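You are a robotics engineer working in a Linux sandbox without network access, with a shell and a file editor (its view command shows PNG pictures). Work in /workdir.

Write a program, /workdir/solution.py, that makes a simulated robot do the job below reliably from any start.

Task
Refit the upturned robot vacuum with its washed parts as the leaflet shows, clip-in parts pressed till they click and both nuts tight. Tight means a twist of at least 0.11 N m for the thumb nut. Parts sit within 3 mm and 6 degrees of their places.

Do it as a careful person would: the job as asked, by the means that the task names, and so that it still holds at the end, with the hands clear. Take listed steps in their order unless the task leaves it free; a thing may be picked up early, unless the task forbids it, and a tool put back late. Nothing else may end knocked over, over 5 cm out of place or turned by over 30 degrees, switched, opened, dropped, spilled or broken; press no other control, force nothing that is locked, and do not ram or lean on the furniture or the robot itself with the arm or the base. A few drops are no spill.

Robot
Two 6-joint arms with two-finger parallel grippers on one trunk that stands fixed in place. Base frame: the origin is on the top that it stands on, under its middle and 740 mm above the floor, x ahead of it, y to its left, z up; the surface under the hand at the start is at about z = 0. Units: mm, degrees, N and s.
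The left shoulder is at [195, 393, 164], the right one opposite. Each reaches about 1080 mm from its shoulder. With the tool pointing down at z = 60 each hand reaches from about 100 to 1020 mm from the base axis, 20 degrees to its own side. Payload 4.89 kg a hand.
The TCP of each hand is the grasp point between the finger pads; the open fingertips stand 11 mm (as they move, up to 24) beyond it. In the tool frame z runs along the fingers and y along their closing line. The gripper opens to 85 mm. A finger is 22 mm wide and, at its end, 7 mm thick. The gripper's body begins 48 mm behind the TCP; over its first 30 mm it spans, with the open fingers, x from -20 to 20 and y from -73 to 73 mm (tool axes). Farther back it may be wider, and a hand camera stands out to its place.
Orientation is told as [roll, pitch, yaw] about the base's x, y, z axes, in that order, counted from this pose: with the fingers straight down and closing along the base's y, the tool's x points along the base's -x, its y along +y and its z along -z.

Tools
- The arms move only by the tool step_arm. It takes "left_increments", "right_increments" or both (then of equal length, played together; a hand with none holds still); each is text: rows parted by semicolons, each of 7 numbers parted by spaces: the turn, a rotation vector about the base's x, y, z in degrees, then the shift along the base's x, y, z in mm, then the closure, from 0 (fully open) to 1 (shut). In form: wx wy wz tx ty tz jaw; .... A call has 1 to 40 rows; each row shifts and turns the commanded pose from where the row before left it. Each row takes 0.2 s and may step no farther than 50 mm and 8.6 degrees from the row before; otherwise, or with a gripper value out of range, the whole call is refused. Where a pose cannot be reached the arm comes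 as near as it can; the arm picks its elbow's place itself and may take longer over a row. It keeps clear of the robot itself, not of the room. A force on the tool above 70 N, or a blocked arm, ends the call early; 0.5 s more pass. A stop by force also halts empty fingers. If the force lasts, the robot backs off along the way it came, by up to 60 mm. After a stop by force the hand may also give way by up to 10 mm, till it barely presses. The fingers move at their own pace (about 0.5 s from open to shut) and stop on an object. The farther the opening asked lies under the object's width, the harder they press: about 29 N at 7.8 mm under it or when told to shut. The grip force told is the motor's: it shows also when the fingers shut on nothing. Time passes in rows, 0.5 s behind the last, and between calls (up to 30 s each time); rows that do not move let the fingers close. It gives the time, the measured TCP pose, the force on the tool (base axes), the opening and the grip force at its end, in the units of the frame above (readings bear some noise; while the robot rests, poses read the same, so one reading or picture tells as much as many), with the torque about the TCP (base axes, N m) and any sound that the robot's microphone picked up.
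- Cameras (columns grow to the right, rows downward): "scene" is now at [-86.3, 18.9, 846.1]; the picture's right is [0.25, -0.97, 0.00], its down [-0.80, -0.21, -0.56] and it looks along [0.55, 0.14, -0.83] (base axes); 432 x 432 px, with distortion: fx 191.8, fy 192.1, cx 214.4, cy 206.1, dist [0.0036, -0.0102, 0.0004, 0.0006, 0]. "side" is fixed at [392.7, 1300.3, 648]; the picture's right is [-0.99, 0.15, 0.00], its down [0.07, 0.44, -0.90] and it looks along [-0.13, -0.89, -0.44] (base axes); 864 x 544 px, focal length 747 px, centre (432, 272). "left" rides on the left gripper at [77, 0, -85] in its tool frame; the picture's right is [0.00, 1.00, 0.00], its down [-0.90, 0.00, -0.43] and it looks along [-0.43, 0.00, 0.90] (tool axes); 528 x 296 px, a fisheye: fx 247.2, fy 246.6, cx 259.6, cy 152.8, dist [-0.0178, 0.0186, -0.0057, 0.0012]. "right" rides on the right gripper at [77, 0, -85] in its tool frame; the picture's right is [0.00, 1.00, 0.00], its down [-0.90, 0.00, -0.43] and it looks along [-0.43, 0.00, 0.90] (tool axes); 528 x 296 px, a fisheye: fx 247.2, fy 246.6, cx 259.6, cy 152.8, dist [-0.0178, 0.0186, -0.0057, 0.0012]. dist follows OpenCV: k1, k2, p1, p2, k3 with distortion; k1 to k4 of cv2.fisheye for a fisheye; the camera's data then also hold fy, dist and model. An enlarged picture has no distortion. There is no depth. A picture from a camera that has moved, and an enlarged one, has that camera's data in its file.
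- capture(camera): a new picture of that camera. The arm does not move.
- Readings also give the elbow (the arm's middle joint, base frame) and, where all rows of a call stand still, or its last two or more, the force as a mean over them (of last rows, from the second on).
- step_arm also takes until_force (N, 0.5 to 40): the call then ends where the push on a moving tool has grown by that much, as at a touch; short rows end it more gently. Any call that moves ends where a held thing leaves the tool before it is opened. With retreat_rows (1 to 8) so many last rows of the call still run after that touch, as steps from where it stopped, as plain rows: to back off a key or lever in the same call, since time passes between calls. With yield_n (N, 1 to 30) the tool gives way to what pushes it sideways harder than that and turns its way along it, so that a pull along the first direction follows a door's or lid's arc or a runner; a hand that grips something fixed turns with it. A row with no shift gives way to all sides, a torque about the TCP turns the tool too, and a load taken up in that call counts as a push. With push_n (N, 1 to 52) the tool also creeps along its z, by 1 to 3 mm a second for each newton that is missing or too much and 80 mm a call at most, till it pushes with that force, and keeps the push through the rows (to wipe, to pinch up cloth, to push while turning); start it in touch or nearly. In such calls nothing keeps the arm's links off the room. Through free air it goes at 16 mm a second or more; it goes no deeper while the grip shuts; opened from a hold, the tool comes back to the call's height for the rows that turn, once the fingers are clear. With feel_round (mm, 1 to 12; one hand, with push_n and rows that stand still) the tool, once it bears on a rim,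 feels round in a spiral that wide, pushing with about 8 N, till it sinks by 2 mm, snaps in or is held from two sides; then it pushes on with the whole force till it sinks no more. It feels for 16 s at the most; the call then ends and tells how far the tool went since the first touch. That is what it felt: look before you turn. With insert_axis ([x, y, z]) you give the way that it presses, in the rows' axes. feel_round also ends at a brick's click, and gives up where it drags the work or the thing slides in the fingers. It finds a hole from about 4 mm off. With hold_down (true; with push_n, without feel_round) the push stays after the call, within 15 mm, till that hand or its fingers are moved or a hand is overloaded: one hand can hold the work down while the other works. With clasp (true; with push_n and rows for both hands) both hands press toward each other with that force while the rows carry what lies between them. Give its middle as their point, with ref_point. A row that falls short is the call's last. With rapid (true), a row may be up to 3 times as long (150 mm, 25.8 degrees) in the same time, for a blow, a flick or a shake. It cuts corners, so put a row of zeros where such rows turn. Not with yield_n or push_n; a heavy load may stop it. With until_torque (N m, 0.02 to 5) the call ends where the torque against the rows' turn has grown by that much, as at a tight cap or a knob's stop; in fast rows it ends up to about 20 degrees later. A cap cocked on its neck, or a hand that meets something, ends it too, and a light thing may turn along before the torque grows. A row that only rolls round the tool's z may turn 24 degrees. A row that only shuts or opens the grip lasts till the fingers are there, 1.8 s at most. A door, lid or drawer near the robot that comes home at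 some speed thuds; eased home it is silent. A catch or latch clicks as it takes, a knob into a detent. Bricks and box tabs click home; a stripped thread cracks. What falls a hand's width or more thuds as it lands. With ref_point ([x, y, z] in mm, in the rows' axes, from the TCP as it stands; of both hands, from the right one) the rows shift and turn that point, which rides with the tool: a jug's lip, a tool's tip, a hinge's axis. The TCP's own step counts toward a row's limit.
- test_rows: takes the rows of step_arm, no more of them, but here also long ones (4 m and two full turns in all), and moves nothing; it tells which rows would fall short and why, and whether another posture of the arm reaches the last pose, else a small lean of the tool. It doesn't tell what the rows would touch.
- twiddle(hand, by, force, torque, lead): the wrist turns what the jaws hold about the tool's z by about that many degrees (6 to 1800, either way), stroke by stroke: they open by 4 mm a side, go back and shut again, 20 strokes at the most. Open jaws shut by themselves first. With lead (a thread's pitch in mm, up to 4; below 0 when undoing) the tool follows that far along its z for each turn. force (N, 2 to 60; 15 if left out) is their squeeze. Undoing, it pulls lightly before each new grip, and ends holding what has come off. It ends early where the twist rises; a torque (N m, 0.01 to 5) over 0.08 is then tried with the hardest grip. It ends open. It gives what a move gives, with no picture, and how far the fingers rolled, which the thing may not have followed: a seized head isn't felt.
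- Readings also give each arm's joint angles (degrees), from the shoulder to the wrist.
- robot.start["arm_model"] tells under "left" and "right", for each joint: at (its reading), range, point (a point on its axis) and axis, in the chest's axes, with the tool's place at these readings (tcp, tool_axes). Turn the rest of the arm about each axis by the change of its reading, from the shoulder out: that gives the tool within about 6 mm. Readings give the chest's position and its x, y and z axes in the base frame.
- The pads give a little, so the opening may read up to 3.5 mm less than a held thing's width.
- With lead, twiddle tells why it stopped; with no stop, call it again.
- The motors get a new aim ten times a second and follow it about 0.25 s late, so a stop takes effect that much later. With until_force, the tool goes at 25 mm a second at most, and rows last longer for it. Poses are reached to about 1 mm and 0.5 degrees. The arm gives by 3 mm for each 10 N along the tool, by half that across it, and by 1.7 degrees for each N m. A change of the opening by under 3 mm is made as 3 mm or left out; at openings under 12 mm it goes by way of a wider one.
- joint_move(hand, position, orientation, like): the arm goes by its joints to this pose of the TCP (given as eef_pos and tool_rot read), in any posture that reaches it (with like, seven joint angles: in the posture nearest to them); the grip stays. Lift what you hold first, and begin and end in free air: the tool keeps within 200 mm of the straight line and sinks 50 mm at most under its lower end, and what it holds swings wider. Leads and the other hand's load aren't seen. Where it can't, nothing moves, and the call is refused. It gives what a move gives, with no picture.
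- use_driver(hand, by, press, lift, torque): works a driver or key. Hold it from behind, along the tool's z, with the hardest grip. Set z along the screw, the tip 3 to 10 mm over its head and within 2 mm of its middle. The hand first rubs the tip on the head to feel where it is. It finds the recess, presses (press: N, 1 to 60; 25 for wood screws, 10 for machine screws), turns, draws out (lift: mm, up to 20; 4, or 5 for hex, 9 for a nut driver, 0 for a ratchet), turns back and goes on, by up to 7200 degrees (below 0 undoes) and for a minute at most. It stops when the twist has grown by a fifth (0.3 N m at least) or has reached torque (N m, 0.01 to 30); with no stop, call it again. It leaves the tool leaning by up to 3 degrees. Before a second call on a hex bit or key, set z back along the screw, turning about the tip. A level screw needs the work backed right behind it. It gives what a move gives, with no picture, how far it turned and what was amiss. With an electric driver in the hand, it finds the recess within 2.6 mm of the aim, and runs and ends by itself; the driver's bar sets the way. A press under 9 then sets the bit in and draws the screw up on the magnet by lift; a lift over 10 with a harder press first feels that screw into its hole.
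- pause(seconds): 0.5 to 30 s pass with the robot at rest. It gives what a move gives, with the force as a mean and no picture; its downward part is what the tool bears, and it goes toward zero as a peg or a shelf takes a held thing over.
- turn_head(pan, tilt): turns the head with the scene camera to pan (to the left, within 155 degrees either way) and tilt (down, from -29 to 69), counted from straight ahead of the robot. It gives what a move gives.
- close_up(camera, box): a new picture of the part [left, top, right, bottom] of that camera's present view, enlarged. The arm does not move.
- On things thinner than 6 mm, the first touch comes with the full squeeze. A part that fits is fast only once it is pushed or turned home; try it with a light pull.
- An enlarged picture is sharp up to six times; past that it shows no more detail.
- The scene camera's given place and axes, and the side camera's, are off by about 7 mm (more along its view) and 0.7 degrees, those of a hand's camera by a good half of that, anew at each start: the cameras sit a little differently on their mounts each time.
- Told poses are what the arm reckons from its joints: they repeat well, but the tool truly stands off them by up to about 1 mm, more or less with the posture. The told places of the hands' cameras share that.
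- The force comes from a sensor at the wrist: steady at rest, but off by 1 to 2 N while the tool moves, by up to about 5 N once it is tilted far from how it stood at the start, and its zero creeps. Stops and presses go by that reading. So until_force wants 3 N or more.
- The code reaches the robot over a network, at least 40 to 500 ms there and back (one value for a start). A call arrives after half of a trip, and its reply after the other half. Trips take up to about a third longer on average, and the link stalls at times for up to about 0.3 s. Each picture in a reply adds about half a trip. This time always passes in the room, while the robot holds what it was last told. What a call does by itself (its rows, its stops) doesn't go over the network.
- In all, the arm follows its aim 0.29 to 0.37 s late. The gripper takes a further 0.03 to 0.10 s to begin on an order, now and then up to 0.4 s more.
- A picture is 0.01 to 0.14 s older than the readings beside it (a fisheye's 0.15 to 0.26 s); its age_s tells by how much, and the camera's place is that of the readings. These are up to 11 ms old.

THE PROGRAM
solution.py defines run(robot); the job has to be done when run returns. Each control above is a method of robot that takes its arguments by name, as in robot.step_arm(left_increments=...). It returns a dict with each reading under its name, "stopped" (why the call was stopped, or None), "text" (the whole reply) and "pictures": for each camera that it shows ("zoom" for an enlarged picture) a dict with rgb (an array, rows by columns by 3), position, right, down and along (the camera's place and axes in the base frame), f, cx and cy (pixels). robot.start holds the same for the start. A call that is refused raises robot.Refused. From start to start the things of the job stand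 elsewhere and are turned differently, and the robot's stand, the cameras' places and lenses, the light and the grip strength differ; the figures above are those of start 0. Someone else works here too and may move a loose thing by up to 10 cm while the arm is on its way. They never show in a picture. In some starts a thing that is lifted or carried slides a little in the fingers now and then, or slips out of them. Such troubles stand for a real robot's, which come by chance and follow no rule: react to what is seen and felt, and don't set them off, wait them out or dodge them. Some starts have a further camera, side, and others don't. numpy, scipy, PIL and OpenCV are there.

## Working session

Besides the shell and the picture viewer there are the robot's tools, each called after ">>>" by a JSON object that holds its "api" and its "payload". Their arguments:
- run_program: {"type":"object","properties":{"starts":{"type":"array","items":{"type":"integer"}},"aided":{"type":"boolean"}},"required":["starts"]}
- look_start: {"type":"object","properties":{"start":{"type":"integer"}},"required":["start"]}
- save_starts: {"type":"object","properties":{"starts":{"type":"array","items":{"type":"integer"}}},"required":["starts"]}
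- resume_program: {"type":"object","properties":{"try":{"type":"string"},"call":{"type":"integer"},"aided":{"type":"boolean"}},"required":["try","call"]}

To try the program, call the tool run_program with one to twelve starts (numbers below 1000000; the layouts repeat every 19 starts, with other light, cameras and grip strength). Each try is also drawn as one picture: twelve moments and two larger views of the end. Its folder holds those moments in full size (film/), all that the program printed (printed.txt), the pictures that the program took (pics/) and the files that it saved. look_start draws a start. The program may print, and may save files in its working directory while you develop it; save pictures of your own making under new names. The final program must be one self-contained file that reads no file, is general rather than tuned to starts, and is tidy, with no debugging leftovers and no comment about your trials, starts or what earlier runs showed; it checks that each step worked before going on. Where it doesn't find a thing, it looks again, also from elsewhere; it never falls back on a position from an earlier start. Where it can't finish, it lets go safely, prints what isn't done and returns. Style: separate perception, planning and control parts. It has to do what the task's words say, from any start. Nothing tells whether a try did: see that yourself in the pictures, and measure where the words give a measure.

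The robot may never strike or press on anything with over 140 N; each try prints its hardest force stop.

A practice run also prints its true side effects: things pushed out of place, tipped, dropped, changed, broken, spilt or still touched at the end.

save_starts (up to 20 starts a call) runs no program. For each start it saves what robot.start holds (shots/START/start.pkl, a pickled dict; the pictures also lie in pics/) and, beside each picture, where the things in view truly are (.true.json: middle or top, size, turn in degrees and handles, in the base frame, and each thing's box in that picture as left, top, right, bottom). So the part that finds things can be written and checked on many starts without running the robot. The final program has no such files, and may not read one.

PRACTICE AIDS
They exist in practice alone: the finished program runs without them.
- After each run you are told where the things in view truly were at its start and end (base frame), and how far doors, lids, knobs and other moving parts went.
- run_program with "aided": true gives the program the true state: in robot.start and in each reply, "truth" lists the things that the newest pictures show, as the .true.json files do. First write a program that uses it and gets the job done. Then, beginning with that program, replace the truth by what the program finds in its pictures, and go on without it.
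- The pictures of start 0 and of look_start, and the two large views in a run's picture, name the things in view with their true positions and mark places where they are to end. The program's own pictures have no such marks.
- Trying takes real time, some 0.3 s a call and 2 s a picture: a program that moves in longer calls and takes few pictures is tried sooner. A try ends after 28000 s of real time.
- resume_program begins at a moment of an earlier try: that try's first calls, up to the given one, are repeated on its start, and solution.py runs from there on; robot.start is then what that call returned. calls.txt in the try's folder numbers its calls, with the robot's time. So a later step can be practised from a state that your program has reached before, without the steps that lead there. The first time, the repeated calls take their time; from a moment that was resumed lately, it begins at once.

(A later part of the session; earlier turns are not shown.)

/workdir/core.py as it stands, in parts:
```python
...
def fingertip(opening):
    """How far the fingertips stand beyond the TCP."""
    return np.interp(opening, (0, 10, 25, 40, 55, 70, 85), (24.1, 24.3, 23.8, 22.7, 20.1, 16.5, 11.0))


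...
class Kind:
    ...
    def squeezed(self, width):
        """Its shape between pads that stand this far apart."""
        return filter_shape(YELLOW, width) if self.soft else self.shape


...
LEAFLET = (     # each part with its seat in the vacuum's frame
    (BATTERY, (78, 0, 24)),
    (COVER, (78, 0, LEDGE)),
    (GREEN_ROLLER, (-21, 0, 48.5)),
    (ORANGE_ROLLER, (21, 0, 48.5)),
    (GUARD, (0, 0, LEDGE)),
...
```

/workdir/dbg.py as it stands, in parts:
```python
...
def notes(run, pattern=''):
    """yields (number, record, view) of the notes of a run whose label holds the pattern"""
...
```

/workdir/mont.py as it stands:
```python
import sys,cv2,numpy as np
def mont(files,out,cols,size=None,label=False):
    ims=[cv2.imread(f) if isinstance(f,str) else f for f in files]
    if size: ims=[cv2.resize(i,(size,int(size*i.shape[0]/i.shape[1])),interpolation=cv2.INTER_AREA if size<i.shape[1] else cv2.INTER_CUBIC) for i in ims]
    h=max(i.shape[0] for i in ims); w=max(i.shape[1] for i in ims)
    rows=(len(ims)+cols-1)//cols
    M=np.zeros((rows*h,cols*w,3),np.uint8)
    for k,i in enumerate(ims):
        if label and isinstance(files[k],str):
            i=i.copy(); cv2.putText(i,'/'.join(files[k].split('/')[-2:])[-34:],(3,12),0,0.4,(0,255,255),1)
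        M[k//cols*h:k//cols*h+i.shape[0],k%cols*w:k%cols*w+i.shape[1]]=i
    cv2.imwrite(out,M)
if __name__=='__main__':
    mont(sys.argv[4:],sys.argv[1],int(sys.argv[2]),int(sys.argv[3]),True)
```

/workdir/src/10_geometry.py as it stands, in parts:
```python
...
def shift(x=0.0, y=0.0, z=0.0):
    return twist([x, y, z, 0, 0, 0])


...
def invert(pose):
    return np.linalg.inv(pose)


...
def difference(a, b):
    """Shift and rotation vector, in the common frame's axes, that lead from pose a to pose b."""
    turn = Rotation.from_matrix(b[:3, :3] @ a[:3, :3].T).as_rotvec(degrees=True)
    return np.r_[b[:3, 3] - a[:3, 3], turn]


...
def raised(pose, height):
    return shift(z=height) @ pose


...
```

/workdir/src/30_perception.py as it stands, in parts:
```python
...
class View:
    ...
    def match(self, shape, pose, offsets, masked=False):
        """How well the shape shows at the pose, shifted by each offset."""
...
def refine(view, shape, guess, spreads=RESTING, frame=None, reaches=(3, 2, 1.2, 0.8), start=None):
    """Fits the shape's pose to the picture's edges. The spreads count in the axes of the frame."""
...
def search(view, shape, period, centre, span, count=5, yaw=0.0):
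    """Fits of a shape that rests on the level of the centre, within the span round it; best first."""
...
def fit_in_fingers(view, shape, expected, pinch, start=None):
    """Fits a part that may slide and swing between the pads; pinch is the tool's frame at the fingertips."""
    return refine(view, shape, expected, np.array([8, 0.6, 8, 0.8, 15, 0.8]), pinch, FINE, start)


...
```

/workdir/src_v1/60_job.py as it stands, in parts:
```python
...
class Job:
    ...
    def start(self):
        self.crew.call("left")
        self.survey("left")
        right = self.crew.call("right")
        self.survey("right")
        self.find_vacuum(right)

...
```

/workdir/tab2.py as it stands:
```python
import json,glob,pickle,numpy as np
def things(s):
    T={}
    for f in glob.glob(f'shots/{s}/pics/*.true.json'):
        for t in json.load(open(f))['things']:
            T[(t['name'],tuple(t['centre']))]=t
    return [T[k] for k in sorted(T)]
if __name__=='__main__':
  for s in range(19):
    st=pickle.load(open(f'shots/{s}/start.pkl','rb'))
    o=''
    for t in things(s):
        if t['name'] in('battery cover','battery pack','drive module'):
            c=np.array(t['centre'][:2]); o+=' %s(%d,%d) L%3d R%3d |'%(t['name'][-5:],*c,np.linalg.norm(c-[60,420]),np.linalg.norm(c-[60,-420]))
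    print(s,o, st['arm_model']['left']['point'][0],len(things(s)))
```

View /tmp/m.png

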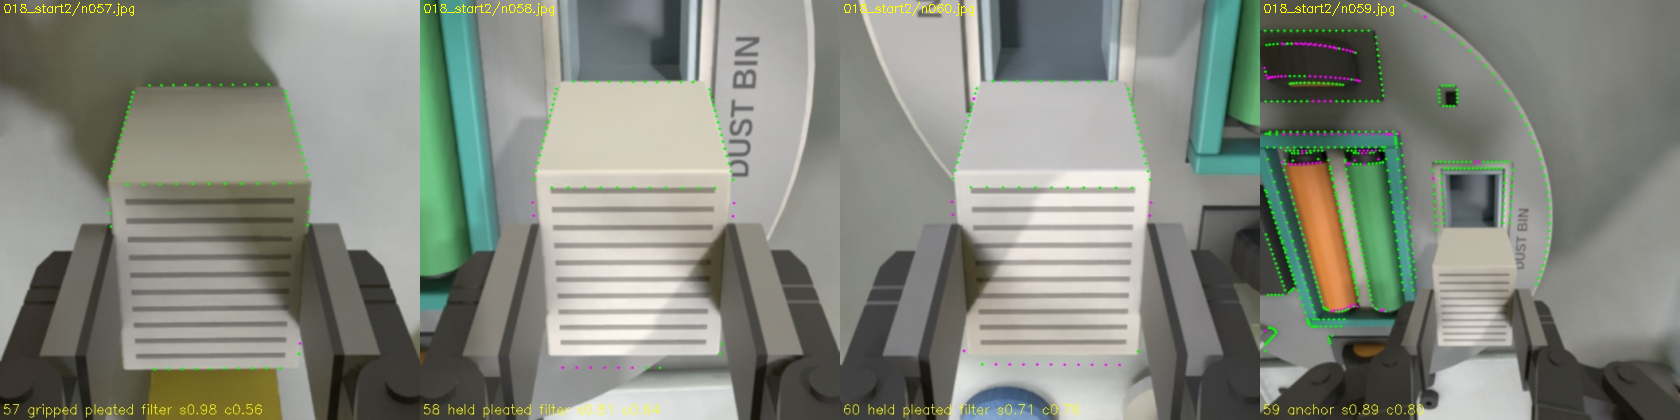

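```bash
cd /workdir && cat > t_held.py <<'E'
from dbg import *
import sys,time
KINDS={k.name:k for k,_ in LEAFLET}
def pairs(run):
    g=None
    for n,r,v in notes(run,'^(gripped|held)'):
        kind=KINDS[r['label'].split(' ',1)[1]]
        if r['label'].startswith('gripped'): g=(n,r,v)
        else: yield kind,g,(n,r,v)
def pinch(r): return r['hand'][2]@shift(z=fingertip(r['hand'][1])-5)
if __name__=='__main__':
  out=[]
  for run in sorted(glob.glob('runs/018_start*'),key=lambda s:int(s[14:]))[int(sys.argv[1])::2]:
    for kind,(gn,gr,gv),(n,r,v) in pairs(run):
        shape=kind.squeezed(gr['hand'][1]); gt=gr['hand'][2]; t=r['hand'][2]
        look=fit_in_fingers(gv,shape,gr['pose'],pinch(gr))
        base=t@invert(gt)@look.pose
        fits=[refine(v,shape,raised(base,-s),np.array([.3,.5,1.5,.3,.3,.5]),pinch(r),(1.2,.8,.8)) for s in np.arange(-4.5,17,1.5)]
        b=max(fits,key=lambda f:f.support)
        d=difference(base,b.pose); old=difference(base,r['pose'])
        if np.abs(d).max()>.9 or np.abs(old).max()>1 or b.support<look.support-.12:
            print(run[5:],n,kind.name,'look %.2f'%look.support,'H0 %.2f'%fits[3].support,'H1 %.2f'%b.support,d.round(1),'old %.2f'%r['support'],old.round(1),flush=True)
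E
(python3 t_held.py 0 > /tmp/h0.txt &  python3 t_held.py 1 > /tmp/h1.txt; wait); cat /tmp/h0.txt /tmp/h1.txt | sed 's/018_start//; s/  */ /g' | sort -k3,3 -s | awk '{k=$1" "$3; c[k]++; if(c[k]<=2) print}'
```

```text
2 5 battery pack look 1.00 H0 1.00 H1 1.00 [-0.6 -0. 2. -0.2 0. 0.1] old 1.00 [-0.8 0.3 0.5 0.5 0.3 0.1]
2 11 battery cover look 0.98 H0 0.94 H1 0.95 [ 0.1 0. -2.5 -0. 0. 0. ] old 0.94 [ 0.5 -0. -0.4 0.3 -0.1 0. ]
5 5 battery pack look 1.00 H0 0.79 H1 1.00 [-0.2 -0.6 -7. 0.1 0.1 -0.1] old 1.00 [-0.4 -0. -7. 1.1 0.4 -0.1]
9 5 battery pack look 0.98 H0 0.95 H1 1.00 [ 0.2 -0.5 -0.3 -0. -0.1 0. ] old 0.98 [ 0.2 -1. -0.1 -1.3 -0.1 -0. ]
11 5 battery pack look 1.00 H0 1.00 H1 1.00 [-0. -0. 1.9 -0.2 -0. 0. ] old 1.00 [-0.1 -0.1 0.3 -0.3 -0. -0.1]
13 11 battery cover look 1.00 H0 0.55 H1 0.97 [ 0.3 -0.5 -5.2 -0. 0.1 -0.3] old 1.00 [ 0.4 -1.1 -3.6 -3.6 -0. -0.2]
3 5 battery pack look 1.00 H0 0.99 H1 1.00 [ 0. 0.1 -0.5 0.1 0. 0.1] old 1.00 [-0. 0.7 -0.9 1.8 0.1 0. ]
6 5 battery pack look 0.99 H0 0.50 H1 1.00 [-0.3 0.1 -6.6 0.1 0.1 0.1] old 1.00 [-0.4 0.2 -6.6 0.3 0.2 0.2]
8 5 battery pack look 0.99 H0 0.90 H1 0.99 [-0.1 -0.2 -4.2 0. -0. -0. ] old 0.92 [-0.2 -0.5 -4.4 -1.1 0. -0. ]
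12 15 battery cover look 1.00 H0 1.00 H1 1.00 [-0.4 -0.1 3.7 -0. -0. -0.1] old 1.00 [ 0.4 -0.3 -1.2 -0.7 -0.1 0.2]
18 5 battery pack look 1.00 H0 0.79 H1 0.94 [ 0. 0.8 -6.2 0.1 0. 0. ] old 1.00 [ 0.1 2. -4.2 1.7 -0.1 0.1]
5 91 castor look 0.92 H0 0.95 H1 0.96 [ 0. -0.2 0. -0. 0. 0. ] old 0.95 [-0.8 -0.2 0.3 -0.1 1.5 0. ]
7 37 drive module look 0.87 H0 0.84 H1 0.85 [-0. 0.3 1.1 -0. 0.1 -0. ] old 0.84 [-0. 0.4 -0.3 -0. 0. -0. ]
9 35 drive module look 0.86 H0 0.87 H1 0.87 [-0.1 0.1 1.4 -0. 0.1 0.1] old 0.87 [-0. 0.1 0. -0. -0.1 0. ]
9 43 drive module look 0.84 H0 0.86 H1 0.87 [-0.3 -0. 1.9 -0.1 0.1 0.1] old 0.86 [-0.4 -0.1 1.1 -0.2 -0.2 0. ]
11 38 drive module look 0.87 H0 0.88 H1 0.88 [-0.2 0. -1.6 -0.1 -0. 0.1] old 0.89 [-0.4 -0. -0.7 -0.2 0.7 0.1]
11 44 drive module look 0.79 H0 0.71 H1 0.73 [-0.2 -0.2 1.5 0. -0. 0. ] old 0.70 [ 0.8 -0.2 0.1 0. -1.4 0. ]
13 37 drive module look 0.89 H0 0.46 H1 0.89 [-0.2 -0.2 -7.6 -0.1 0.2 0.1] old 0.84 [-0.7 -0.2 -6.8 -0.1 2. 0.3]
3 35 drive module look 0.87 H0 0.90 H1 0.95 [ 0. 0. 2. 0. 0. -0.1] old 0.89 [ 0. 0.1 0.2 0. 0.2 -0.1]
6 35 drive module look 0.88 H0 0.85 H1 0.86 [-0. 0.1 -1.2 0.1 0.1 -0.1] old 0.85 [-0.2 0.1 -0.8 0.1 0.2 -0.1]
6 41 drive module look 0.88 H0 0.88 H1 0.91 [-0. 0.2 1.8 0. 0. -0.1] old 0.88 [ 0. 0.3 0.2 0.1 -0. -0. ]
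8 48 drive module look 0.90 H0 0.89 H1 0.90 [-0.1 -0. 1. -0. 0.1 0.1] old 0.90 [-0.2 -0.1 0.1 -0. -0.1 -0. ]
18 41 drive module look 0.83 H0 0.77 H1 0.85 [-0.1 0.2 0.6 -0. -0. -0. ] old 0.80 [ 0.5 0.3 -0.1 0.1 -1.1 -0.1]
18 43 drive module look 0.83 H0 0.78 H1 0.80 [ 0.3 0.4 -1.5 0.1 0.1 -0. ] old 0.80 [ 0.8 0.3 0.2 0. -1.2 0. ]
2 119 dust lid look 0.89 H0 0.94 H1 0.98 [-0.2 -0.1 -1.1 -0.1 0. -0.1] old 0.97 [-0.3 -0.3 -0.3 -0.3 0.1 -0.3]
2 121 dust lid look 0.89 H0 0.18 H1 0.19 [ 0. 0. 4.4 0. -0. 0. ] old 0.56 [ -0.2 20.3 -10.5 24.4 -0.1 0.3]
5 52 dust cup look 0.99 H0 0.55 H1 1.00 [-0. -0.6 -3.9 -0.1 0. 0. ] old 0.92 [-0.1 -0.6 -3.9 -0. 0.2 -0. ]
5 85 dust lid look 0.95 H0 0.88 H1 0.88 [-0.3 -0.5 -0.4 -0. 0. -0. ] old 0.94 [-0.2 -1. -1. -1.9 0.1 -0.3]
11 72 dust lid look 1.00 H0 0.95 H1 0.99 [-0.3 -0.1 0.3 0.2 0. -0.3] old 1.00 [-0.3 0.1 0.6 1.1 0.1 -0.3]
13 77 dust lid look 0.92 H0 0.56 H1 1.00 [ 0.4 0. -3.6 0.1 0. 0. ] old 0.96 [ 0.3 0.3 -4.4 2.4 0.1 -0.1]
3 67 dust lid look 1.00 H0 0.49 H1 1.00 [ 0.4 0.2 -6.7 0.1 0. -0.2] old 0.95 [ 0.4 0. -8.3 -2.5 0.1 -0.2]
6 65 dust lid look 1.00 H0 1.00 H1 1.00 [-0.2 -0.3 0.2 -0.2 -0. -0.1] old 0.96 [-0.2 -0.6 0.7 -1.2 0.1 -0. ]
12 73 dust lid look 0.93 H0 0.63 H1 0.75 [-0.5 -0.4 -4.8 0. 0. -0.1] old 0.89 [ 0.4 -1.4 -0.8 -1.2 -0.1 -0.1]
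18 57 dust cup look 0.98 H0 0.62 H1 1.00 [-0.1 -0.1 -3.1 -0. 0.1 -0.1] old 0.86 [ 0.1 0.6 -1.9 0.7 -0.8 -0. ]
18 106 dust lid look 1.00 H0 0.90 H1 0.93 [ 0.1 -0. 0.3 -0. 0. -0.2] old 0.92 [ 0. -0.1 -1. -0.7 0.1 0.1]
5 64 foam filter look 1.00 H0 0.80 H1 0.82 [-0.3 -0.2 -1.3 -0. -0. 0.1] old 0.82 [ 0.2 -2.3 -6.6 0.9 -0. -0.1]
5 66 foam filter look 1.00 H0 0.72 H1 0.78 [-0.5 -0. 1.9 0. -0. 0.1] old 0.82 [ 0. -1.5 -5.4 2.8 0.1 -0.2]
13 71 foam filter look 0.96 H0 0.86 H1 0.92 [ 0.4 -0.2 -0.7 -0.2 -0. -0.1] old 1.00 [ 0.4 -0.6 -0.6 -1. -0. -0.1]
3 61 foam filter look 1.00 H0 1.00 H1 1.00 [ 0.7 -0.1 1.6 -0.1 -0. 0.1] old 1.00 [ 0.7 0.2 0.3 0.1 -0.1 0.3]
10 63 foam filter look 1.00 H0 0.58 H1 0.69 [ -0.1 0.3 -15.2 0.1 -0.1 0. ] old 0.64 [ 0.2 -0.6 -2.4 0.2 -0.1 0. ]
12 67 foam filter look 1.00 H0 1.00 H1 1.00 [-0.1 0.4 -1. 0.2 0. -0.1] old 0.98 [-0.1 0.8 -1.9 0.1 -0.1 -0. ]
18 100 foam filter look 0.98 H0 1.00 H1 1.00 [-0.3 0.1 1.2 -0.1 0. -0.1] old 1.00 [-0.3 0.4 -0.5 0.1 -0. -0.1]
2 19 green roller look 0.95 H0 0.95 H1 0.96 [ 0.1 0.1 2. -0.1 0. 0. ] old 0.96 [0.2 0.1 1.2 0.2 0. 0. ]
7 17 green roller look 0.93 H0 0.92 H1 0.93 [ 0.1 -0.3 -1.2 -0.2 -0. 0.1] old 0.92 [ 0.2 -0.5 0.3 -0.2 0. 0.1]
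9 17 green roller look 0.95 H0 0.95 H1 0.95 [ 0.1 -0.2 3. 0.1 0. 0.1] old 0.95 [ 0.1 -0.2 3.3 0.3 0. 0.1]
13 17 green roller look 0.95 H0 0.91 H1 0.93 [ 0.1 0.1 1. -0.1 0. 0. ] old 0.91 [ 0.1 0.1 0.3 -0. 0. 0. ]
10 17 green roller look 0.96 H0 0.92 H1 0.92 [-0.2 -0.2 2.3 -0. -0. 0.1] old 0.93 [-0.2 -0.3 2.7 -0.5 -0. 0.1]
12 21 green roller look 0.89 H0 0.95 H1 0.96 [ 0.3 0.3 2.7 -0. 0. -0.1] old 0.97 [ 0.3 0.4 3. -0.2 -0. -0.1]
2 181 mop pad look 0.77 H0 0.39 H1 0.41 [ 0.4 -0. -6.7 0. 0. 0. ] old 0.96 [ 0.4 2.1 1.6 25.9 0.2 0.1]
2 184 mop pad look 0.77 H0 0.35 H1 0.44 [ 0.3 -0.1 4.5 -0. 0. -0. ] old 0.98 [ -0.3 -1.6 0.3 -24.9 7.3 0.1]
2 25 orange roller look 0.94 H0 0.96 H1 0.96 [ 0.3 0.4 -1. 0.1 -0. -0.1] old 0.95 [ 0.4 0.6 0.3 0.2 0. -0. ]
13 23 orange roller look 0.95 H0 0.89 H1 0.90 [-0.1 -0.1 -1. 0.1 0. -0. ] old 0.90 [-0.2 0.1 0.7 -0.1 -0. 0.1]
10 23 orange roller look 0.95 H0 0.90 H1 0.94 [ 0. -0.2 -0.1 0. 0. -0.1] old 0.90 [-0.2 0. 3.1 -0.5 -0. 0.1]
12 27 orange roller look 0.92 H0 0.71 H1 0.74 [-0.3 0.1 0.2 0. -0. -0.1] old 0.92 [-0.3 -1.2 -0.5 -0.2 -0. -0.1]
18 23 orange roller look 0.95 H0 0.93 H1 0.95 [-0.2 -0.1 -0.4 -0.1 0. -0.2] old 0.93 [-0.3 -0.3 1.2 0.2 -0. -0. ]
2 58 pleated filter look 0.98 H0 0.74 H1 1.00 [-0.6 0.4 -4.5 0.2 0.1 -0.1] old 0.81 [-0.4 -1.1 -0.9 -2.5 0.1 -0.4]
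2 60 pleated filter look 0.98 H0 0.70 H1 0.98 [ 1.3 -0.4 -4.9 -0.2 -0.2 -0.3] old 0.71 [ 1.3 1. -2.4 3. -0.4 -0.3]
5 58 pleated filter look 0.98 H0 0.90 H1 0.92 [-0. 0.2 -1.1 0.1 -0.1 -0. ] old 0.96 [ 0.1 0.1 -0.2 0.6 -0.4 -0.1]
9 55 pleated filter look 1.00 H0 0.86 H1 0.92 [-0.6 0.3 -1.1 -0. 0.1 0.1] old 0.94 [-0.6 0.4 -0.2 -0.5 0.1 0.1]
3 55 pleated filter look 0.96 H0 0.97 H1 0.97 [ 0.4 0.3 0.5 0.1 -0.1 0. ] old 0.95 [ 0.3 1.1 -0.3 1.6 -0. -0.1]
6 53 pleated filter look 0.99 H0 0.94 H1 0.95 [-0.7 -0.2 -1.1 -0.1 0. -0.1] old 0.95 [-0.7 -0.6 -0.7 -0.6 0. -0.2]
8 62 pleated filter look 0.95 H0 0.96 H1 0.96 [ 0.1 0.3 0.1 -0. 0. -0.1] old 0.98 [ 0. 0.2 1.1 -0.8 -0. -0.3]
10 56 pleated filter look 1.00 H0 0.99 H1 0.99 [-0.1 -0.2 -0.9 -0.1 -0. 0.1] old 0.99 [-0.2 -0.6 -0.7 -0.6 0.1 0.2]
18 63 pleated filter look 1.00 H0 0.97 H1 0.99 [-0. 0.3 -3.2 0.2 0.1 -0.2] old 0.85 [-0.1 -0.6 -0.6 -2.4 0.1 -0.2]
7 31 roller guard look 0.88 H0 0.91 H1 0.91 [ 0. -0.4 -0.7 0. 0.1 -0. ] old 0.91 [ 0.2 -0.5 -1.3 -0.4 0.2 -0.2]
9 29 roller guard look 0.89 H0 0.88 H1 0.91 [ 0. 0.5 -1. -0.1 0.1 0.1] old 0.91 [ 0.1 0.7 -1.3 0.1 0.1 0.2]
3 29 roller guard look 0.92 H0 0.55 H1 0.85 [ 0.2 -0.1 -10.2 -0.4 0.2 0.1] old 0.88 [ 0.5 0.3 -10.3 -0.6 0.5 0.5]
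6 29 roller guard look 0.91 H0 0.93 H1 0.95 [ 0.7 0. -0.6 -0. -0.1 -0.1] old 0.92 [ 0.8 0.3 -1. 0.2 -0. 0.1]
8 29 roller guard look 0.96 H0 0.94 H1 0.94 [-0.1 0.1 -1. -0.1 -0. 0.1] old 0.94 [ 0.1 0.2 -1.4 0.3 0.1 0.3]
8 92 side brush look 0.97 H0 0.91 H1 0.91 [ 0. -0.3 0.9 0. 0. -0.1] old 0.90 [-0. -0.3 1. 0.1 0.3 -0.2]
```

```bash
cd /workdir && python3 mont.py /tmp/m.png 5 360 runs/018_start5/n063.jpg runs/018_start5/n064.jpg runs/018_start5/n066.jpg runs/018_start5/n070.jpg runs/018_start3/n029.jpg runs/018_start10/n061.jpg runs/018_start10/n062.jpg runs/018_start10/n063.jpg runs/018_start10/n065.jpg runs/018_start3/n028.jpg; for s in 2 3 5 6 7 8 9 10 11 12 13 18; do awk '/^== foam/,/^== dust lid/' runs/018_start$s/printed.txt | grep -E "width .* grip|feel|STOPPED" | head -3 | cut -c1-110 | tr '\n' '|'; echo; done; sed -n '/^#283 /,/^#289 /p' runs/018_start10/log.txt | cut -c1-330
```

```text
   width 28.8 grip 4.9 vs expected [ 0.14 -0.42 -0.26  0.01 -0.01  0.03] loose [ 0.06 -0.05 -0.19  0.06 -0.11 |    feel 3.5 True #482 [-0.1 -0.1  1.3  0.2  0.2  0.2] [0.7, -0.3, 1.6] 28.8|
   width 28.9 grip 4.4 vs expected [ 0.19  0.38  0.19 -0.   -0.02  0.07] loose [-0.7   0.05 -0.48 -0.04 -1.04 |    feel 3.5 True #288 [-0.1  0.   1.2  0.  -0.1 -0.3] [0.5, 0.0, 0.1] 28.9|
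  STOPPED #328 stopped in row 2 (right hand): the held thing left the tool; the commanded pose is now the meas|   width 30.4 grip 10.5 vs expected [-1.54 -0.3   0.25 -0.    0.   -0.05] loose [-0.57  0.09  1.98 -0.06 -0.41|    feel 3.5 True #336 [-0.   0.1 27.4  0.1 -0.2 -0. ] [-0.1, -0.6, 0.4] 28.4|
   width 28.8 grip 4.3 vs expected [ 0.2   0.25 -0.12  0.   -0.   -0.01] loose [ 0.03 -0.01 -0.48 -0.   -0.21 |    feel 3.5 True #283 [ 0.2  0.3  0.9 -0.1 -0.  -0. ] [-0.5, -0.4, 1.2] 28.8|
   width 28.8 grip 4.0 vs expected [ 0.38 -0.06 -0.2  -0.02  0.01  0.14] loose [ 0.4   0.11 -0.26 -0.24  0.36 |    feel 3.5 True #309 [0.1 0.4 1.3 0.1 0.3 0.3] [0.0, 0.3, 1.2] 28.8|
   width 28.4 grip 5.0 vs expected [-0.27 -0.18  0.2   0.   -0.02 -0.06] loose [-0.41 -0.01  0.1   0.01 -0.51 |    feel 3.5 True #315 [ 0.2 -0.1  0.8  0.2  0.2  0. ] [0.3, -0.5, 0.6] 28.4|
  STOPPED #307 stopped in row 2 (right hand): the held thing left the tool; the commanded pose is now the meas|   width 28.3 grip 4.5 vs expected [-0.11  0.03 -0.4   0.01  0.01  0.14] loose [ 0.32 -0.11 -1.66  0.2  -0.33 |    feel 3.5 True #315 [ 0.1  0.4  1.   0.2  0.1 -0.1] [0.5, 0.4, 0.3] 28.8|
  STOPPED #284 stopped in row 2 (right hand): the held thing left the tool; the commanded pose is now the meas|   width 28.7 grip 5.8 vs expected [ 0.08 -0.16 -0.24 -0.02  0.    0.22] loose [ 0.04  0.1  -0.96 -0.18 -0.43 |  STOPPED #286 stopped in row 3 (right hand): the held thing left the tool; the commanded pose is now the meas|
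   width 28.9 grip 4.3 vs expected [-0.33 -0.17 -0.11 -0.02 -0.01  0.14] loose [-0.25  0.11 -0.61 -0.23 -0.62 |    feel 3.5 True #306 [-0.3  0.1  0.9  0.2 -0.1  0.1] [0.4, 0.1, 1.2] 28.9|
   width 28.4 grip 5.6 vs expected [-0.36 -0.45  0.12 -0.   -0.01 -0.25] loose [-0.24  0.03  0.22 -0.04 -0.37 |    feel 3.5 True #330 [ 0.1  0.4 -0.9  0.3  0.   0.2] [0.8, 0.4, 1.4] 28.0|
   width 28.7 grip 3.5 vs expected [ 0.26 -0.29 -0.35  0.    0.01  0.03] loose [ 0.47  0.02 -0.33  0.04  0.36 |    feel 3.5 True #335 [ 0.1  0.5  1.1 -0.  -0.2 -0.1] [-0.2, 0.1, -0.3] 28.7|
   width 28.8 grip 4.0 vs expected [ 0.51 -0.42 -0.17  0.01 -0.   -0.27] loose [-0.25 -0.06 -1.02  0.04 -0.71 |    feel 3.5 True #474 [ 0.1  0.5  1.2 -0.2 -0.   0.1] [0.1, 0.1, 0.7] 28.8|
#283 step_arm {'right_increments': '17 rows .. .0 0.0 -3.0 0.459; -0.0 0.0 -0.0 0.0 0.0 0.0 0.459', 'until_force': 5}
   -> time: 539.5 | right_eef_pos: [424.6, -224.9, 67.4] | right_tool_rot: [0.0, -0.2, -90.0] | right_wrist_force: [0.2, -0.2, 0.7] | right_wrist_torque: [0.03, 0.04, 0.01] | right_grip_width: 46.4 | right_grip_force: 0.2 | right_joint angles: [9.4, 2.2, 0.0, 133.2, 135.4, 90.2, 99.4] | right_elbow: [75.1, -410.0, 589.0] | right
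#284 step_arm {'right_increments': '0.0 0.0 0.0 0.0 0.0 0.0 0.682; 0.0 0.0 0.0 0.0 0.0 0.0 0.682'}
   -> time: 541.2 | right_eef_pos: [424.6, -224.9, 67.8] | right_tool_rot: [0.0, -0.2, -90.0] | right_wrist_force: [-0.1, -0.5, 1.6] | right_mean force: [-0.21, -0.46, 1.77] | right_wrist_torque: [0.06, 0.05, -0.02] | right_grip_width: 28.7 | right_grip_force: 5.8 | right_joint angles: [9.4, 2.2, 0.0, 133.2, 135.3, 90.2, 99.4] |
#285 close_up {'camera': 'right', 'box': [186, 104, 331, 248]}
   -> 3.34 times; it has an f, cx and cy of its own
#286 step_arm {'right_increments': '5 rows .. 0 0.0 0.0 0.0 0.682; 0.0 0.0 0.0 0.0 0.0 0.0 0.682'}
   -> time: 542.5 | right_eef_pos: [424.0, -225.0, 85.9] | right_tool_rot: [0.0, -0.2, -90.0] | right_wrist_force: [0.3, -0.7, -0.1] | right_wrist_torque: [0.1, 0.06, -0.01] | right_grip_width: 28.4 | right_grip_force: 0.0 | right_joint angles: [9.4, -0.2, 0.0, 131.9, 131.7, 90.2, 99.4] | right_elbow: [58.2, -413.1, 588.8] | rig
#287 close_up {'camera': 'right', 'box': [38, 0, 480, 295]}
   -> 0.68 times; it has an f, cx and cy of its own
#288 step_arm {'right_increments': '0.0 0.0 0.0 0.0 0.0 0.0 0.682; 0.0 0.0 0.0 0.0 0.0 0.0 0.682'}
   -> time: 543.8 | right_eef_pos: [424.0, -225.0, 85.9] | right_tool_rot: [0.0, -0.2, -90.0] | right_wrist_force: [0.3, -0.5, 0.2] | right_mean force: [0.31, -0.56, 0.09] | right_wrist_torque: [0.08, 0.04, -0.01] | right_grip_width: 28.4 | right_grip_force: 0.0 | right_joint angles: [9.4, -0.2, 0.0, 131.9, 131.6, 90.2, 99.4] | 
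#289 step_arm {'right_increments': '8 rows .. 0.0 0.0 -0.0 0.682; 0.0 0.0 0.0 0.0 0.0 -0.0 0.682'}
```

View /tmp/m.png

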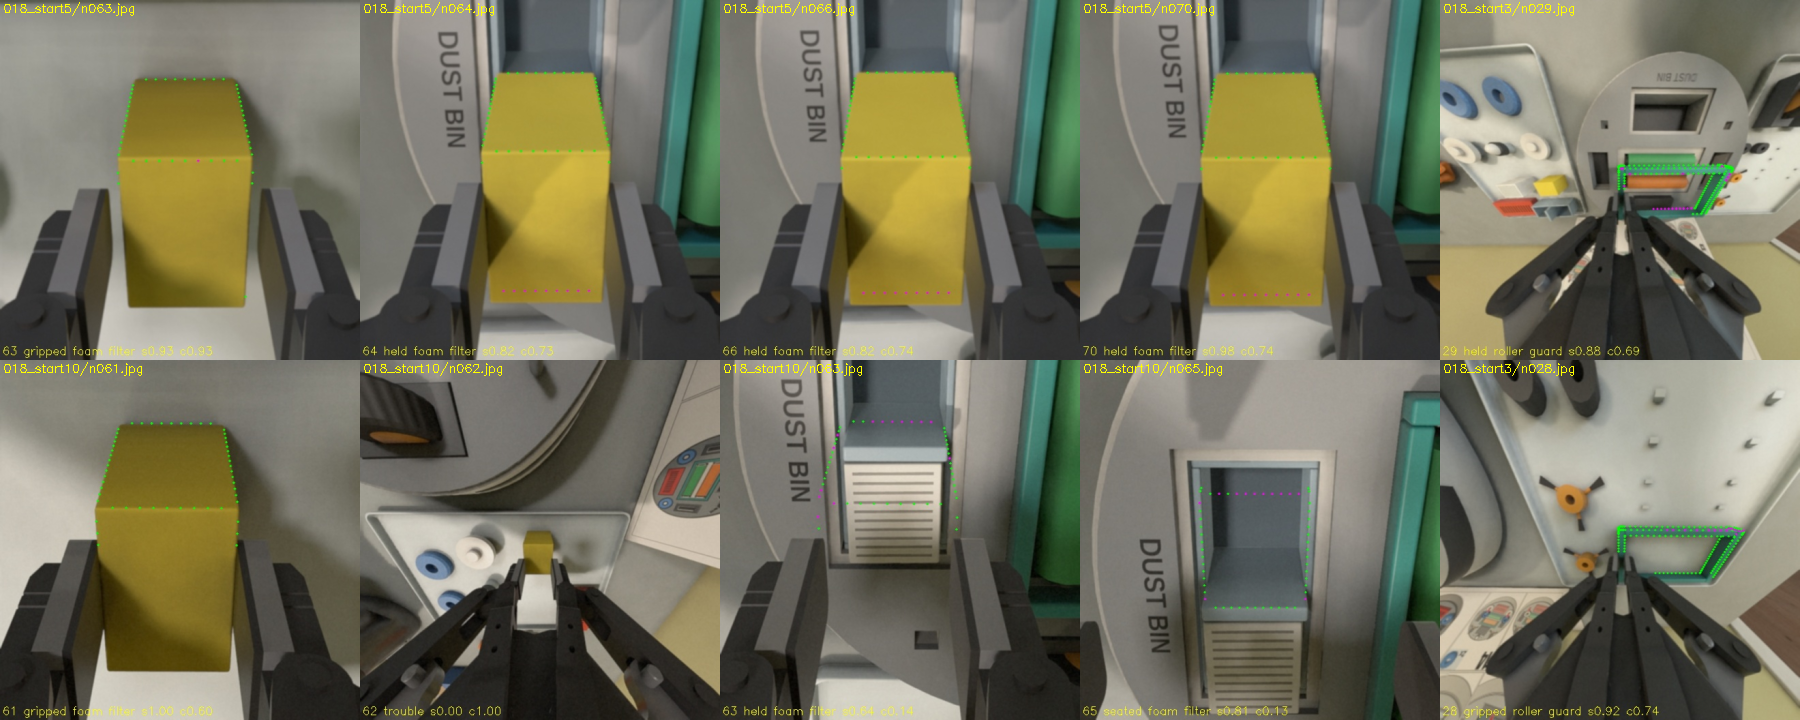

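```bash
cd /workdir && awk '/^== drive module \(0, -112/,/^== drive module \(0, 112/' runs/018_start8/printed.txt | cut -c1-140 | head -22; grep -A1 -E "^#19[12] " runs/018_start8/log.txt | cut -c1-200; echo; awk '/^== dust cup/,/^== pleated/' runs/018_start13/printed.txt | cut -c1-140 | head -20;  grep -A1 -E "^#2(59|60) " runs/018_start13/log.txt | cut -c1-200; echo; awk '/^== pleated/,/^== foam/' runs/018_start18/printed.txt | cut -c1-140 | head -14; grep -A1 -E "^#(35[0-2]|40[2-4]) " runs/018_start18/log.txt | cut -c1-250; echo; awk '/^== drive module \(0, 112/,/^== dust cup/' runs/018_start10/printed.txt | cut -c1-140 | head -14; grep -A1 -E "^#20[0-4] " runs/018_start10/log.txt | cut -c1-250
```

```text
== drive module (0, -112, 39.4) #179 t=336
  [34] rough drive module [239.1 309.4   3.7 176.2] tilt 0.1 s0.81 n88 c0.61
  [35] spot drive module [237.3 310.1   4.7 175.8] tilt 0.0 s0.90 n112 c0.73
  grip by right yaw -4 lean 0
  [36] gripped drive module [237.3 309.8   4.7 175.5] tilt 0.2 s0.93 n54 c0.68
   width 18.0 grip 30.0 vs expected [-0.01 -0.57 -0.05 -0.02  0.01  0.25] loose [ 0.21  0.19  0.19 -0.33  0.54 -0.12] s0.93
  STOPPED #192 stopped in row 6 (right hand): the held thing left the tool; the commanded pose is now the measured one
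  HEARD #192 thud
  SETBACK in line_up #192: the drive module slipped in the fingers
  [37] trouble [0. 0. 0. 0.] tilt 0.0 s0.00 n0 c1.00
  [-] rough drive module nothing
  survey left #195
  [39] rough drive module [242.3 292.7   4.6 175.6] tilt 0.0 s0.92 n96 c0.85
  [40] spot drive module [242.3 292.5   4.7 175.5] tilt 0.0 s0.92 n116 c0.71
  grip by right yaw -4 lean 0
  [41] gripped drive module [242.1 292.5   4.8 175.9] tilt 0.1 s0.93 n55 c0.70
   width 18.0 grip 33.1 vs expected [ 0.2  -0.04 -0.1   0.01 -0.   -0.28] loose [-0.08 -0.02 -0.57  0.08 -0.43 -0.02] s0.92
  [42] held drive module [ 380.3 -112.8  111.9 -179.8] tilt 0.8 s0.91 n55 c0.40
   slide [-0.29 -0.08  0.3  -0.   -0.27  0.15] width 18.0 
  [43] anchor [360.7  -0.3   0.6  -0. ] tilt 0.0 s0.84 n253 c0.80
    feel 6 True #213 [-0.3  0.3 14.7  0.2 -0.1  0.3] [0.5, 0.5, -3.8] 18.0
  HEARD #214 snap
#191 test_rows {'right_increments': '0.0 0.0 -0.0 0.0 0.0 87.4 0.894; -0.0 -0.0 4.6 143.1 -421.6 0.0 0.894; -0.0 -0.0 -0.0 -0.0 0.0 -0.0 0.894; -0.0 -0.0 -0.0 -20.0 -0.1 -72.5 0.894'}
   -> every row is in reach
#192 step_arm {'right_increments': '19 rows .. 0.0 -0.0 0.894; -0.0 -0.0 -0.0 -0.0 0.0 -0.0 0.894'}
   -> time: 372.5 | right_eef_pos: [266.9, 222.7, 164.6] | right_tool_rot: [0.2, -0.1, -3.3] | right_wrist_force: [-0.4, -0.7, 0.0] | right_wrist_torque: [0.08, -0.05, 0.01] | right_grip_width: 9.6 | 

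== dust cup (-94, 0, 24) #241 t=481
  [48] rough dust cup [ 487.6 -329.2    4.4   -1.4] tilt 0.0 s0.55 n71 c0.65
  survey left #241
  [49] rough dust cup [ 487.6 -329.2    4.4   -1.4] tilt 0.0 s0.55 n71 c0.65
  survey right #245
  [50] rough dust cup [ 483.2 -279.1    4.9   -1.3] tilt 0.1 s0.77 n129 c0.77
  [51] spot dust cup [ 483.2 -279.1    4.2   -1.3] tilt 0.1 s0.98 n163 c0.62
  grip by right yaw -1 lean 0
  [52] gripped dust cup [ 482.8 -278.8    4.3   -1.3] tilt 0.2 s0.93 n109 c0.48
   width 5.9 grip 28.8 vs expected [ 0.25  0.08 -0.14 -0.02 -0.03 -0.01] loose [-0.59 -0.03 -0.27 -0.08 -0.9   0.03] s0.97
  STOPPED #260 stopped in row 6 (right hand): the held thing left the tool; the commanded pose is now the measured one
  SETBACK in line_up #260: the dust cup slipped in the fingers
  [53] trouble [0. 0. 0. 0.] tilt 0.0 s0.00 n0 c1.00
  [-] rough dust cup nothing
  survey left #263
  [55] rough dust cup [459.  239.2   4.5  93.9] tilt 0.0 s0.30 n44 c0.77
  survey right #267
  [56] rough dust cup [ 489.5 -280.9    4.1  175.2] tilt 0.1 s0.83 n140 c0.74
  [57] spot dust cup [ 489.4 -281.4    4.1  175. ] tilt 0.1 s0.96 n160 c0.58
  grip by right yaw -5 lean 0
#259 test_rows {'right_increments': '0.0 0.0 0.0 0.0 0.0 88.2 1.000; -0.1 0.0 1.7 -206.4 281.2 0.0 1.000; 0.0 0.0 0.0 -0.0 0.0 -0.1 1.000; 0.0 0.0 0.0 -20.0 -0.1 -87.9 1.000'}
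   -> every row is in reach
#260 step_arm {'right_increments': '16 rows .. .0 0.0 -0.0 1.000; 0.0 0.0 0.0 -0.0 0.0 -0.0 1.000'}
   -> time: 514.4 | right_eef_pos: [442.2, -222.9, 174.8] | right_tool_rot: [-0.2, 0.1, -1.3] | right_wrist_force: [0.0, 0.4, -0.4] | right_wrist_torque: [-0.06, 0.03, 0.01] | right_grip_width: 0.0 | 

== pleated filter (-94, -26, 27) #332 t=578
  [60] rough pleated filter [ 364.4 -185.7    4.3   -1.5] tilt 0.1 s0.97 n78 c0.88
  [61] spot pleated filter [ 364.3 -185.7    4.3   -1.5] tilt 0.0 s0.96 n77 c0.81
  grip by right yaw 89 lean 0
  [62] gripped pleated filter [ 363.9 -185.7    4.6   -1.5] tilt 0.1 s0.99 n48 c0.54
   width 36.0 grip 30.7 vs expected [ 0.06  0.   -0.33  0.01  0.   -0.33] loose [ 0.07 -0.02 -0.75  0.08 -0.21 -0.16] s1.00
  [63] held pleated filter [211.4 144.6 117.5  -0.6] tilt 2.3 s0.85 n40 c0.46
   slide [ 0.59  0.06  0.63 -0.03  2.37  0.2 ] width 36.0 SLID
  [64] anchor [305.5 150.4   0.6  -0.4] tilt 0.0 s0.91 n265 c0.80
    feel 6 True #348 [ 0.4  0.4  3.9 -0.2  0.1 -0.4] [0.1, 0.4, 1.1] 36.0
  lower -> False
  STOPPED #352 stopped in row 5 (right hand): the held thing left the tool; the commanded pose is now the measured one
  SETBACK in line_up #352: the pleated filter slipped in the fingers
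  [65] trouble [0. 0. 0. 0.] tilt 0.0 s0.00 n0 c1.00
#350 step_arm {'right_increments': '-0.0 0.0 0.4 0.0 0.0 0.0 0.682; -0.0 0.0 0.0 0.0 0.0 0.0 0.682'}
   -> time: 608.5 | right_eef_pos: [211.3, 123.0, 110.0] | right_tool_rot: [0.1, -2.2, 89.6] | right_wrist_force: [0.2, 0.2, -0.5] | right_wrist_torque: [0.02, 0.06, -0.01] | right_grip_width: 36.0 | right_grip_force: 30.3 | right_joint angles: [60.2
#351 test_rows {'right_increments': '0.0 0.0 0.0 0.0 0.0 65.2 0.682; -0.0 0.0 0.0 0.2 20.0 5.8 0.682; -0.0 0.0 0.0 -0.2 -20.0 -89.9 0.682'}
   -> every row is in reach
#352 step_arm {'right_increments': '5 rows .. 0 -0.0 0.0 0.682; -0.0 0.0 0.0 -0.0 -0.0 0.0 0.682'}
   -> time: 610.5 | right_eef_pos: [211.8, 142.5, 181.2] | right_tool_rot: [0.1, -2.2, 89.6] | right_wrist_force: [0.1, 0.2, -0.4] | right_mean force: [0.0, 0.5, -0.4] | right_wrist_torque: [0.01, 0.04, 0.01] | right_grip_width: 25.2 | right_grip_for
--
#402 close_up {'camera': 'right', 'box': [69, 0, 450, 295]}
   -> 0.89 times; it has an f, cx and cy of its own
#403 test_rows {'right_increments': '5 rows .. .0 -72.0 0.459; 0.0 -0.0 0.0 -0.0 -0.0 107.8 0.459'}
   -> every row is in reach
#404 step_arm {'right_increments': '7 rows .. 0 -0.0 0.0 0.294; 0.0 -0.0 0.0 -0.0 -0.0 0.0 0.294'}
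   -> time: 691.6 | right_eef_pos: [568.6, 263.2, 155.3] | right_tool_rot: [-2.3, -2.1, 82.3] | right_wrist_force: [-2.9, -1.4, 2.7] | right_wrist_torque: [0.06, -0.11, -0.05] | right_grip_width: 57.6 | right_grip_force: 0.2 | right_joint angles: [44

== drive module (0, 112, 39.4) #195 t=384
  [38] rough drive module [472.6 -96.4   4.3  49.4] tilt 0.0 s0.67 n18 c0.80
  [39] spot drive module [593.5   2.1   4.3  81.3] tilt 0.0 s0.71 n15 c0.80
  STOPPED #203 stopped in row 2 (right hand): the force on the tool passed its limit at 78 N (the readings are from after the stop); the com
  [40] MISSED drive module [600.4   7.2   4.4  87.7] tilt 0.0 s0.67 n69 c0.39
  [41] rough drive module [250.6 223.4   4.4   1. ] tilt 0.0 s0.97 n98 c0.32
  [42] spot drive module [251.5 226.7   4.5   1. ] tilt 0.0 s0.89 n112 c0.51
  grip by right yaw 1 lean 0
  [43] gripped drive module [251.6 227.3   4.6   1. ] tilt 0.1 s0.94 n55 c0.64
   width 18.0 grip 34.3 vs expected [-0.11 -0.03 -0.09 -0.01 -0.01  0.3 ] loose [-0.21  0.08 -0.6  -0.12 -0.69 -0.06] s0.94
  [44] held drive module [351.4 114.4 112.7   1.2] tilt 0.5 s0.91 n54 c0.25
   slide [ 0.26 -0.08 -0.25 -0.02 -0.17 -0.11] width 18.0 
  [45] anchor [333.8   1.3   0.3   1.1] tilt 0.0 s0.94 n287 c0.80
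    feel 6 True #223 [ 0.5 -0.1 14.8  0.   0.3 -0.1] [1.1, -0.3, -4.2] 18.0
#200 test_rows {'right_increments': '5 rows .. 0 0.0 -72.0 0.671; 0.0 0.0 0.0 0.0 0.0 107.7 0.671'}
   -> every row is in reach
#201 step_arm {'right_increments': '9 rows .. 0 0.0 0.0 0.0 0.294; 0.0 0.0 0.0 0.0 0.0 0.0 0.294'}
   -> time: 394.7 | right_eef_pos: [592.0, 2.1, 139.6] | right_tool_rot: [-2.2, -0.4, 80.7] | right_wrist_force: [-15.3, -10.2, 22.2] | right_mean force: [-15.58, -10.53, 22.77] | right_wrist_torque: [0.09, -1.08, -0.41] | right_grip_width: 60.9 | ri
#202 step_arm {'right_increments': '0.0 1.1 0.3 0.8 0.0 -5.2 0.294; -0.0 1.1 0.3 0.7 0.0 -5.3 0.294; -0.0 0.0 -0.0 0.0 0.0 0.0 0.294'}
   -> time: 396.0 | right_eef_pos: [592.1, 2.6, 139.0] | right_tool_rot: [-2.4, -0.8, 80.9] | right_wrist_force: [-28.3, -12.7, 42.7] | right_wrist_torque: [0.03, -2.26, -0.59] | right_grip_width: 60.9 | right_grip_force: 0.0 | right_joint angles: [2
#203 step_arm {'right_increments': '-0.4 2.5 0.4 1.4 0.0 -9.9 0.294; -0.0 -0.0 -0.0 0.0 0.0 0.0 0.294'}
   -> time: 397.1 | right_eef_pos: [592.2, 3.2, 139.2] | right_tool_rot: [-3.1, -0.9, 80.7] | right_wrist_force: [-4.7, -2.1, 4.1] | right_wrist_torque: [0.03, -0.2, -0.12] | right_grip_width: 60.9 | right_grip_force: 0.0 | right_joint angles: [27.6,
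#204 close_up {'camera': 'right', 'box': [177, 41, 352, 216]}
   -> 2.66 times; it has an f, cx and cy of its own
```

```bash
cd /workdir && cat > t_moves.py <<'E'
import re,glob,sys,numpy as np
from tab2 import things
for f in sorted(glob.glob(f'runs/{sys.argv[1]}_start*/printed.txt')):
    s=int(re.search(r'start(\d+)',f).group(1)); T=things(s%19); last=None
    for l in open(f):
        m=re.match(r'\s+\[(\d+)\] (rough|spot|gripped|MISSED) (.*?) \[(.*?)\].* (s.*)',l)
        if not m: continue
        p=np.array(m.group(4).split(),float); name=m.group(3)
        c=[np.array(t['centre'][:2]) for t in T if t['name']==name]
        if c:
            d=min(np.linalg.norm(p[:2]-x) for x in c)
            if d>12: print(s,m.group(1),m.group(2),name,p,'off %.0f'%d,m.group(5))
        elif last is not None and m.group(2)!='rough' and np.linalg.norm(p[:2]-last[:2])>12: print(s,m.group(1),m.group(2),name,p,'from',last,m.group(5))
        last=p
E
python3 t_moves.py 018 | grep -v "^2 .*pleated\|^18 .*pleated"
```

```text
10 38 rough drive module [472.6 -96.4   4.3  49.4] off 391 s0.67 n18 c0.80
10 39 spot drive module [593.5   2.1   4.3  81.3] off 409 s0.71 n15 c0.80
10 40 MISSED drive module [600.4   7.2   4.4  87.7] off 412 s0.67 n69 c0.39
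10 84 rough side brush [259.1 285.6   4.4  30. ] off 164 s0.57 n37 c0.29
11 8 rough battery cover [492.1 -97.2   4.3   3.8] off 692 s0.85 n25 c0.52
11 9 MISSED battery cover [436.9 -69.    4.1   3.3] off 645 s0.64 n45 c0.42
11 10 rough battery cover [220.  432.5   4.4  89.2] off 101 s0.72 n49 c0.32
11 48 MISSED dust cup [436.4 -99.7   4.6   3.4] off 40 s0.61 n83 c0.63
11 49 rough dust cup [218.6 402.3   4.1  89.2] off 565 s0.45 n59 c0.68
11 50 rough dust cup [446.  350.    4.3  89.9] off 452 s0.38 n61 c0.56
11 51 rough dust cup [446.3 -98.6   4.1   3.3] off 30 s0.72 n106 c0.61
11 52 spot dust cup [446.2 -99.2   4.    3.3] off 30 s0.93 n156 c0.49
11 53 gripped dust cup [446.  -98.8   4.3   3.4] off 30 s0.81 n96 c0.63
12 8 rough battery cover [ 515.1 -174.3    4.     0. ] off 733 s0.84 n59 c0.39
12 9 spot battery cover [ 5.052e+02 -1.725e+02  3.700e+00  1.000e-01] off 727 s0.72 n56 c0.50
12 10 MISSED battery cover [ 488.7 -138.5    4.4   90.1] off 690 s0.63 n49 c0.36
12 13 spot battery cover [229.7 487.    4.6   6.7] off 34 s0.77 n49 c0.76
12 14 gripped battery cover [229.7 487.5   4.5   6.7] off 34 s1.00 n23 c0.75
12 49 rough dust cup [ 501.4 -163.4    4.3    0.9] off 14 s0.52 n65 c0.65
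12 50 rough dust cup [ 501.4 -163.4    4.3    0.9] off 14 s0.52 n65 c0.65
12 51 rough dust cup [ 5.055e+02 -1.682e+02  4.500e+00  3.000e-01] off 18 s0.53 n69 c0.59
12 96 spot thumb nut [236.9 372.2   3.8   0. ] from [314.4 318.4   3.9   0. ] s0.84 n45 c0.70
13 42 spot drive module [238.4 234.9   4.  175.8] off 13 s0.84 n83 c0.76
13 43 spot drive module [237.9 235.6   4.4 175.6] off 13 s0.85 n106 c0.73
13 44 gripped drive module [238.  236.1   4.5  -4.4] off 12 s0.82 n48 c0.53
13 48 rough dust cup [ 487.6 -329.2    4.4   -1.4] off 49 s0.55 n71 c0.65
13 49 rough dust cup [ 487.6 -329.2    4.4   -1.4] off 49 s0.55 n71 c0.65
13 55 rough dust cup [459.  239.2   4.5  93.9] off 520 s0.30 n44 c0.77
18 9 spot battery cover [200.4 530.7   4.6   0.8] off 20 s0.91 n58 c0.74
18 10 gripped battery cover [200.7 530.7   4.5   0.8] off 21 s1.00 n23 c0.72
18 46 rough drive module [217.4 445.7   4.1   0.6] off 14 s0.60 n71 c0.72
2 47 rough dust cup [477.8 366.7   4.2  89.1] off 497 s0.47 n79 c0.54
2 48 rough dust cup [ 485.2 -167.9    4.2   96.1] off 41 s0.35 n64 c0.67
3 40 spot drive module [233.2 287.6   4.3   0.6] off 15 s0.81 n89 c0.71
3 41 spot drive module [233.2 287.2   4.5   0.7] off 16 s0.95 n119 c0.74
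3 42 gripped drive module [233.3 286.8   4.5   0.8] off 16 s0.88 n52 c0.70
3 82 rough side brush [230.9 243.    4.3   6.4] off 171 s0.45 n29 c0.47
5 10 spot battery cover [ 2.254e+02  4.903e+02  4.700e+00 -2.000e-01] off 20 s0.80 n51 c0.76
5 11 gripped battery cover [ 2.258e+02  4.909e+02  4.600e+00 -2.000e-01] off 21 s1.00 n23 c0.78
5 41 spot drive module [273.7 445.8   4.3   3.1] off 64 s0.83 n47 c0.64
5 42 spot drive module [273.4 445.6   4.5   2.7] off 64 s0.93 n115 c0.70
5 43 gripped drive module [273.6 445.1   4.5   2.8] off 63 s0.88 n52 c0.69
5 47 rough dust cup [ 492.6 -169.     4.3  177.1] off 16 s0.47 n60 c0.72
5 48 rough dust cup [ 492.6 -169.     4.3  177.1] off 16 s0.47 n60 c0.72
6 80 rough side brush [228.4 254.3   4.3   5.7] off 168 s0.47 n30 c0.41
7 48 rough dust cup [ 5.029e+02 -1.814e+02  4.300e+00  4.000e-01] off 14 s0.54 n79 c0.64
7 49 rough dust cup [ 5.029e+02 -1.814e+02  4.300e+00  4.000e-01] off 14 s0.54 n79 c0.64
8 39 rough drive module [242.3 292.7   4.6 175.6] off 18 s0.92 n96 c0.85
8 40 spot drive module [242.3 292.5   4.7 175.5] off 18 s0.92 n116 c0.71
8 41 gripped drive module [242.1 292.5   4.8 175.9] off 18 s0.93 n55 c0.70
8 51 rough dust cup [195.2 265.1   4.4 175.9] off 598 s0.52 n84 c0.54
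8 52 rough dust cup [167.6 409.1   4.4 176.1] off 738 s0.34 n58 c0.60
9 9 spot battery cover [227.7 407.5   4.2  -1.2] off 21 s0.99 n77 c0.84
9 10 gripped battery cover [227.6 407.1   4.3  -1.4] off 21 s1.00 n38 c0.74
9 40 spot drive module [238.5 303.3   3.9  -1.2] off 17 s0.76 n75 c0.78
9 41 spot drive module [238.3 302.6   4.5  -1.3] off 17 s0.86 n108 c0.66
9 42 gripped drive module [238.5 302.7   4.4  -1.3] off 17 s0.85 n48 c0.71
9 82 rough side brush [378.7 426.8   4.4  84.7] off 181 s0.46 n28 c0.53
```

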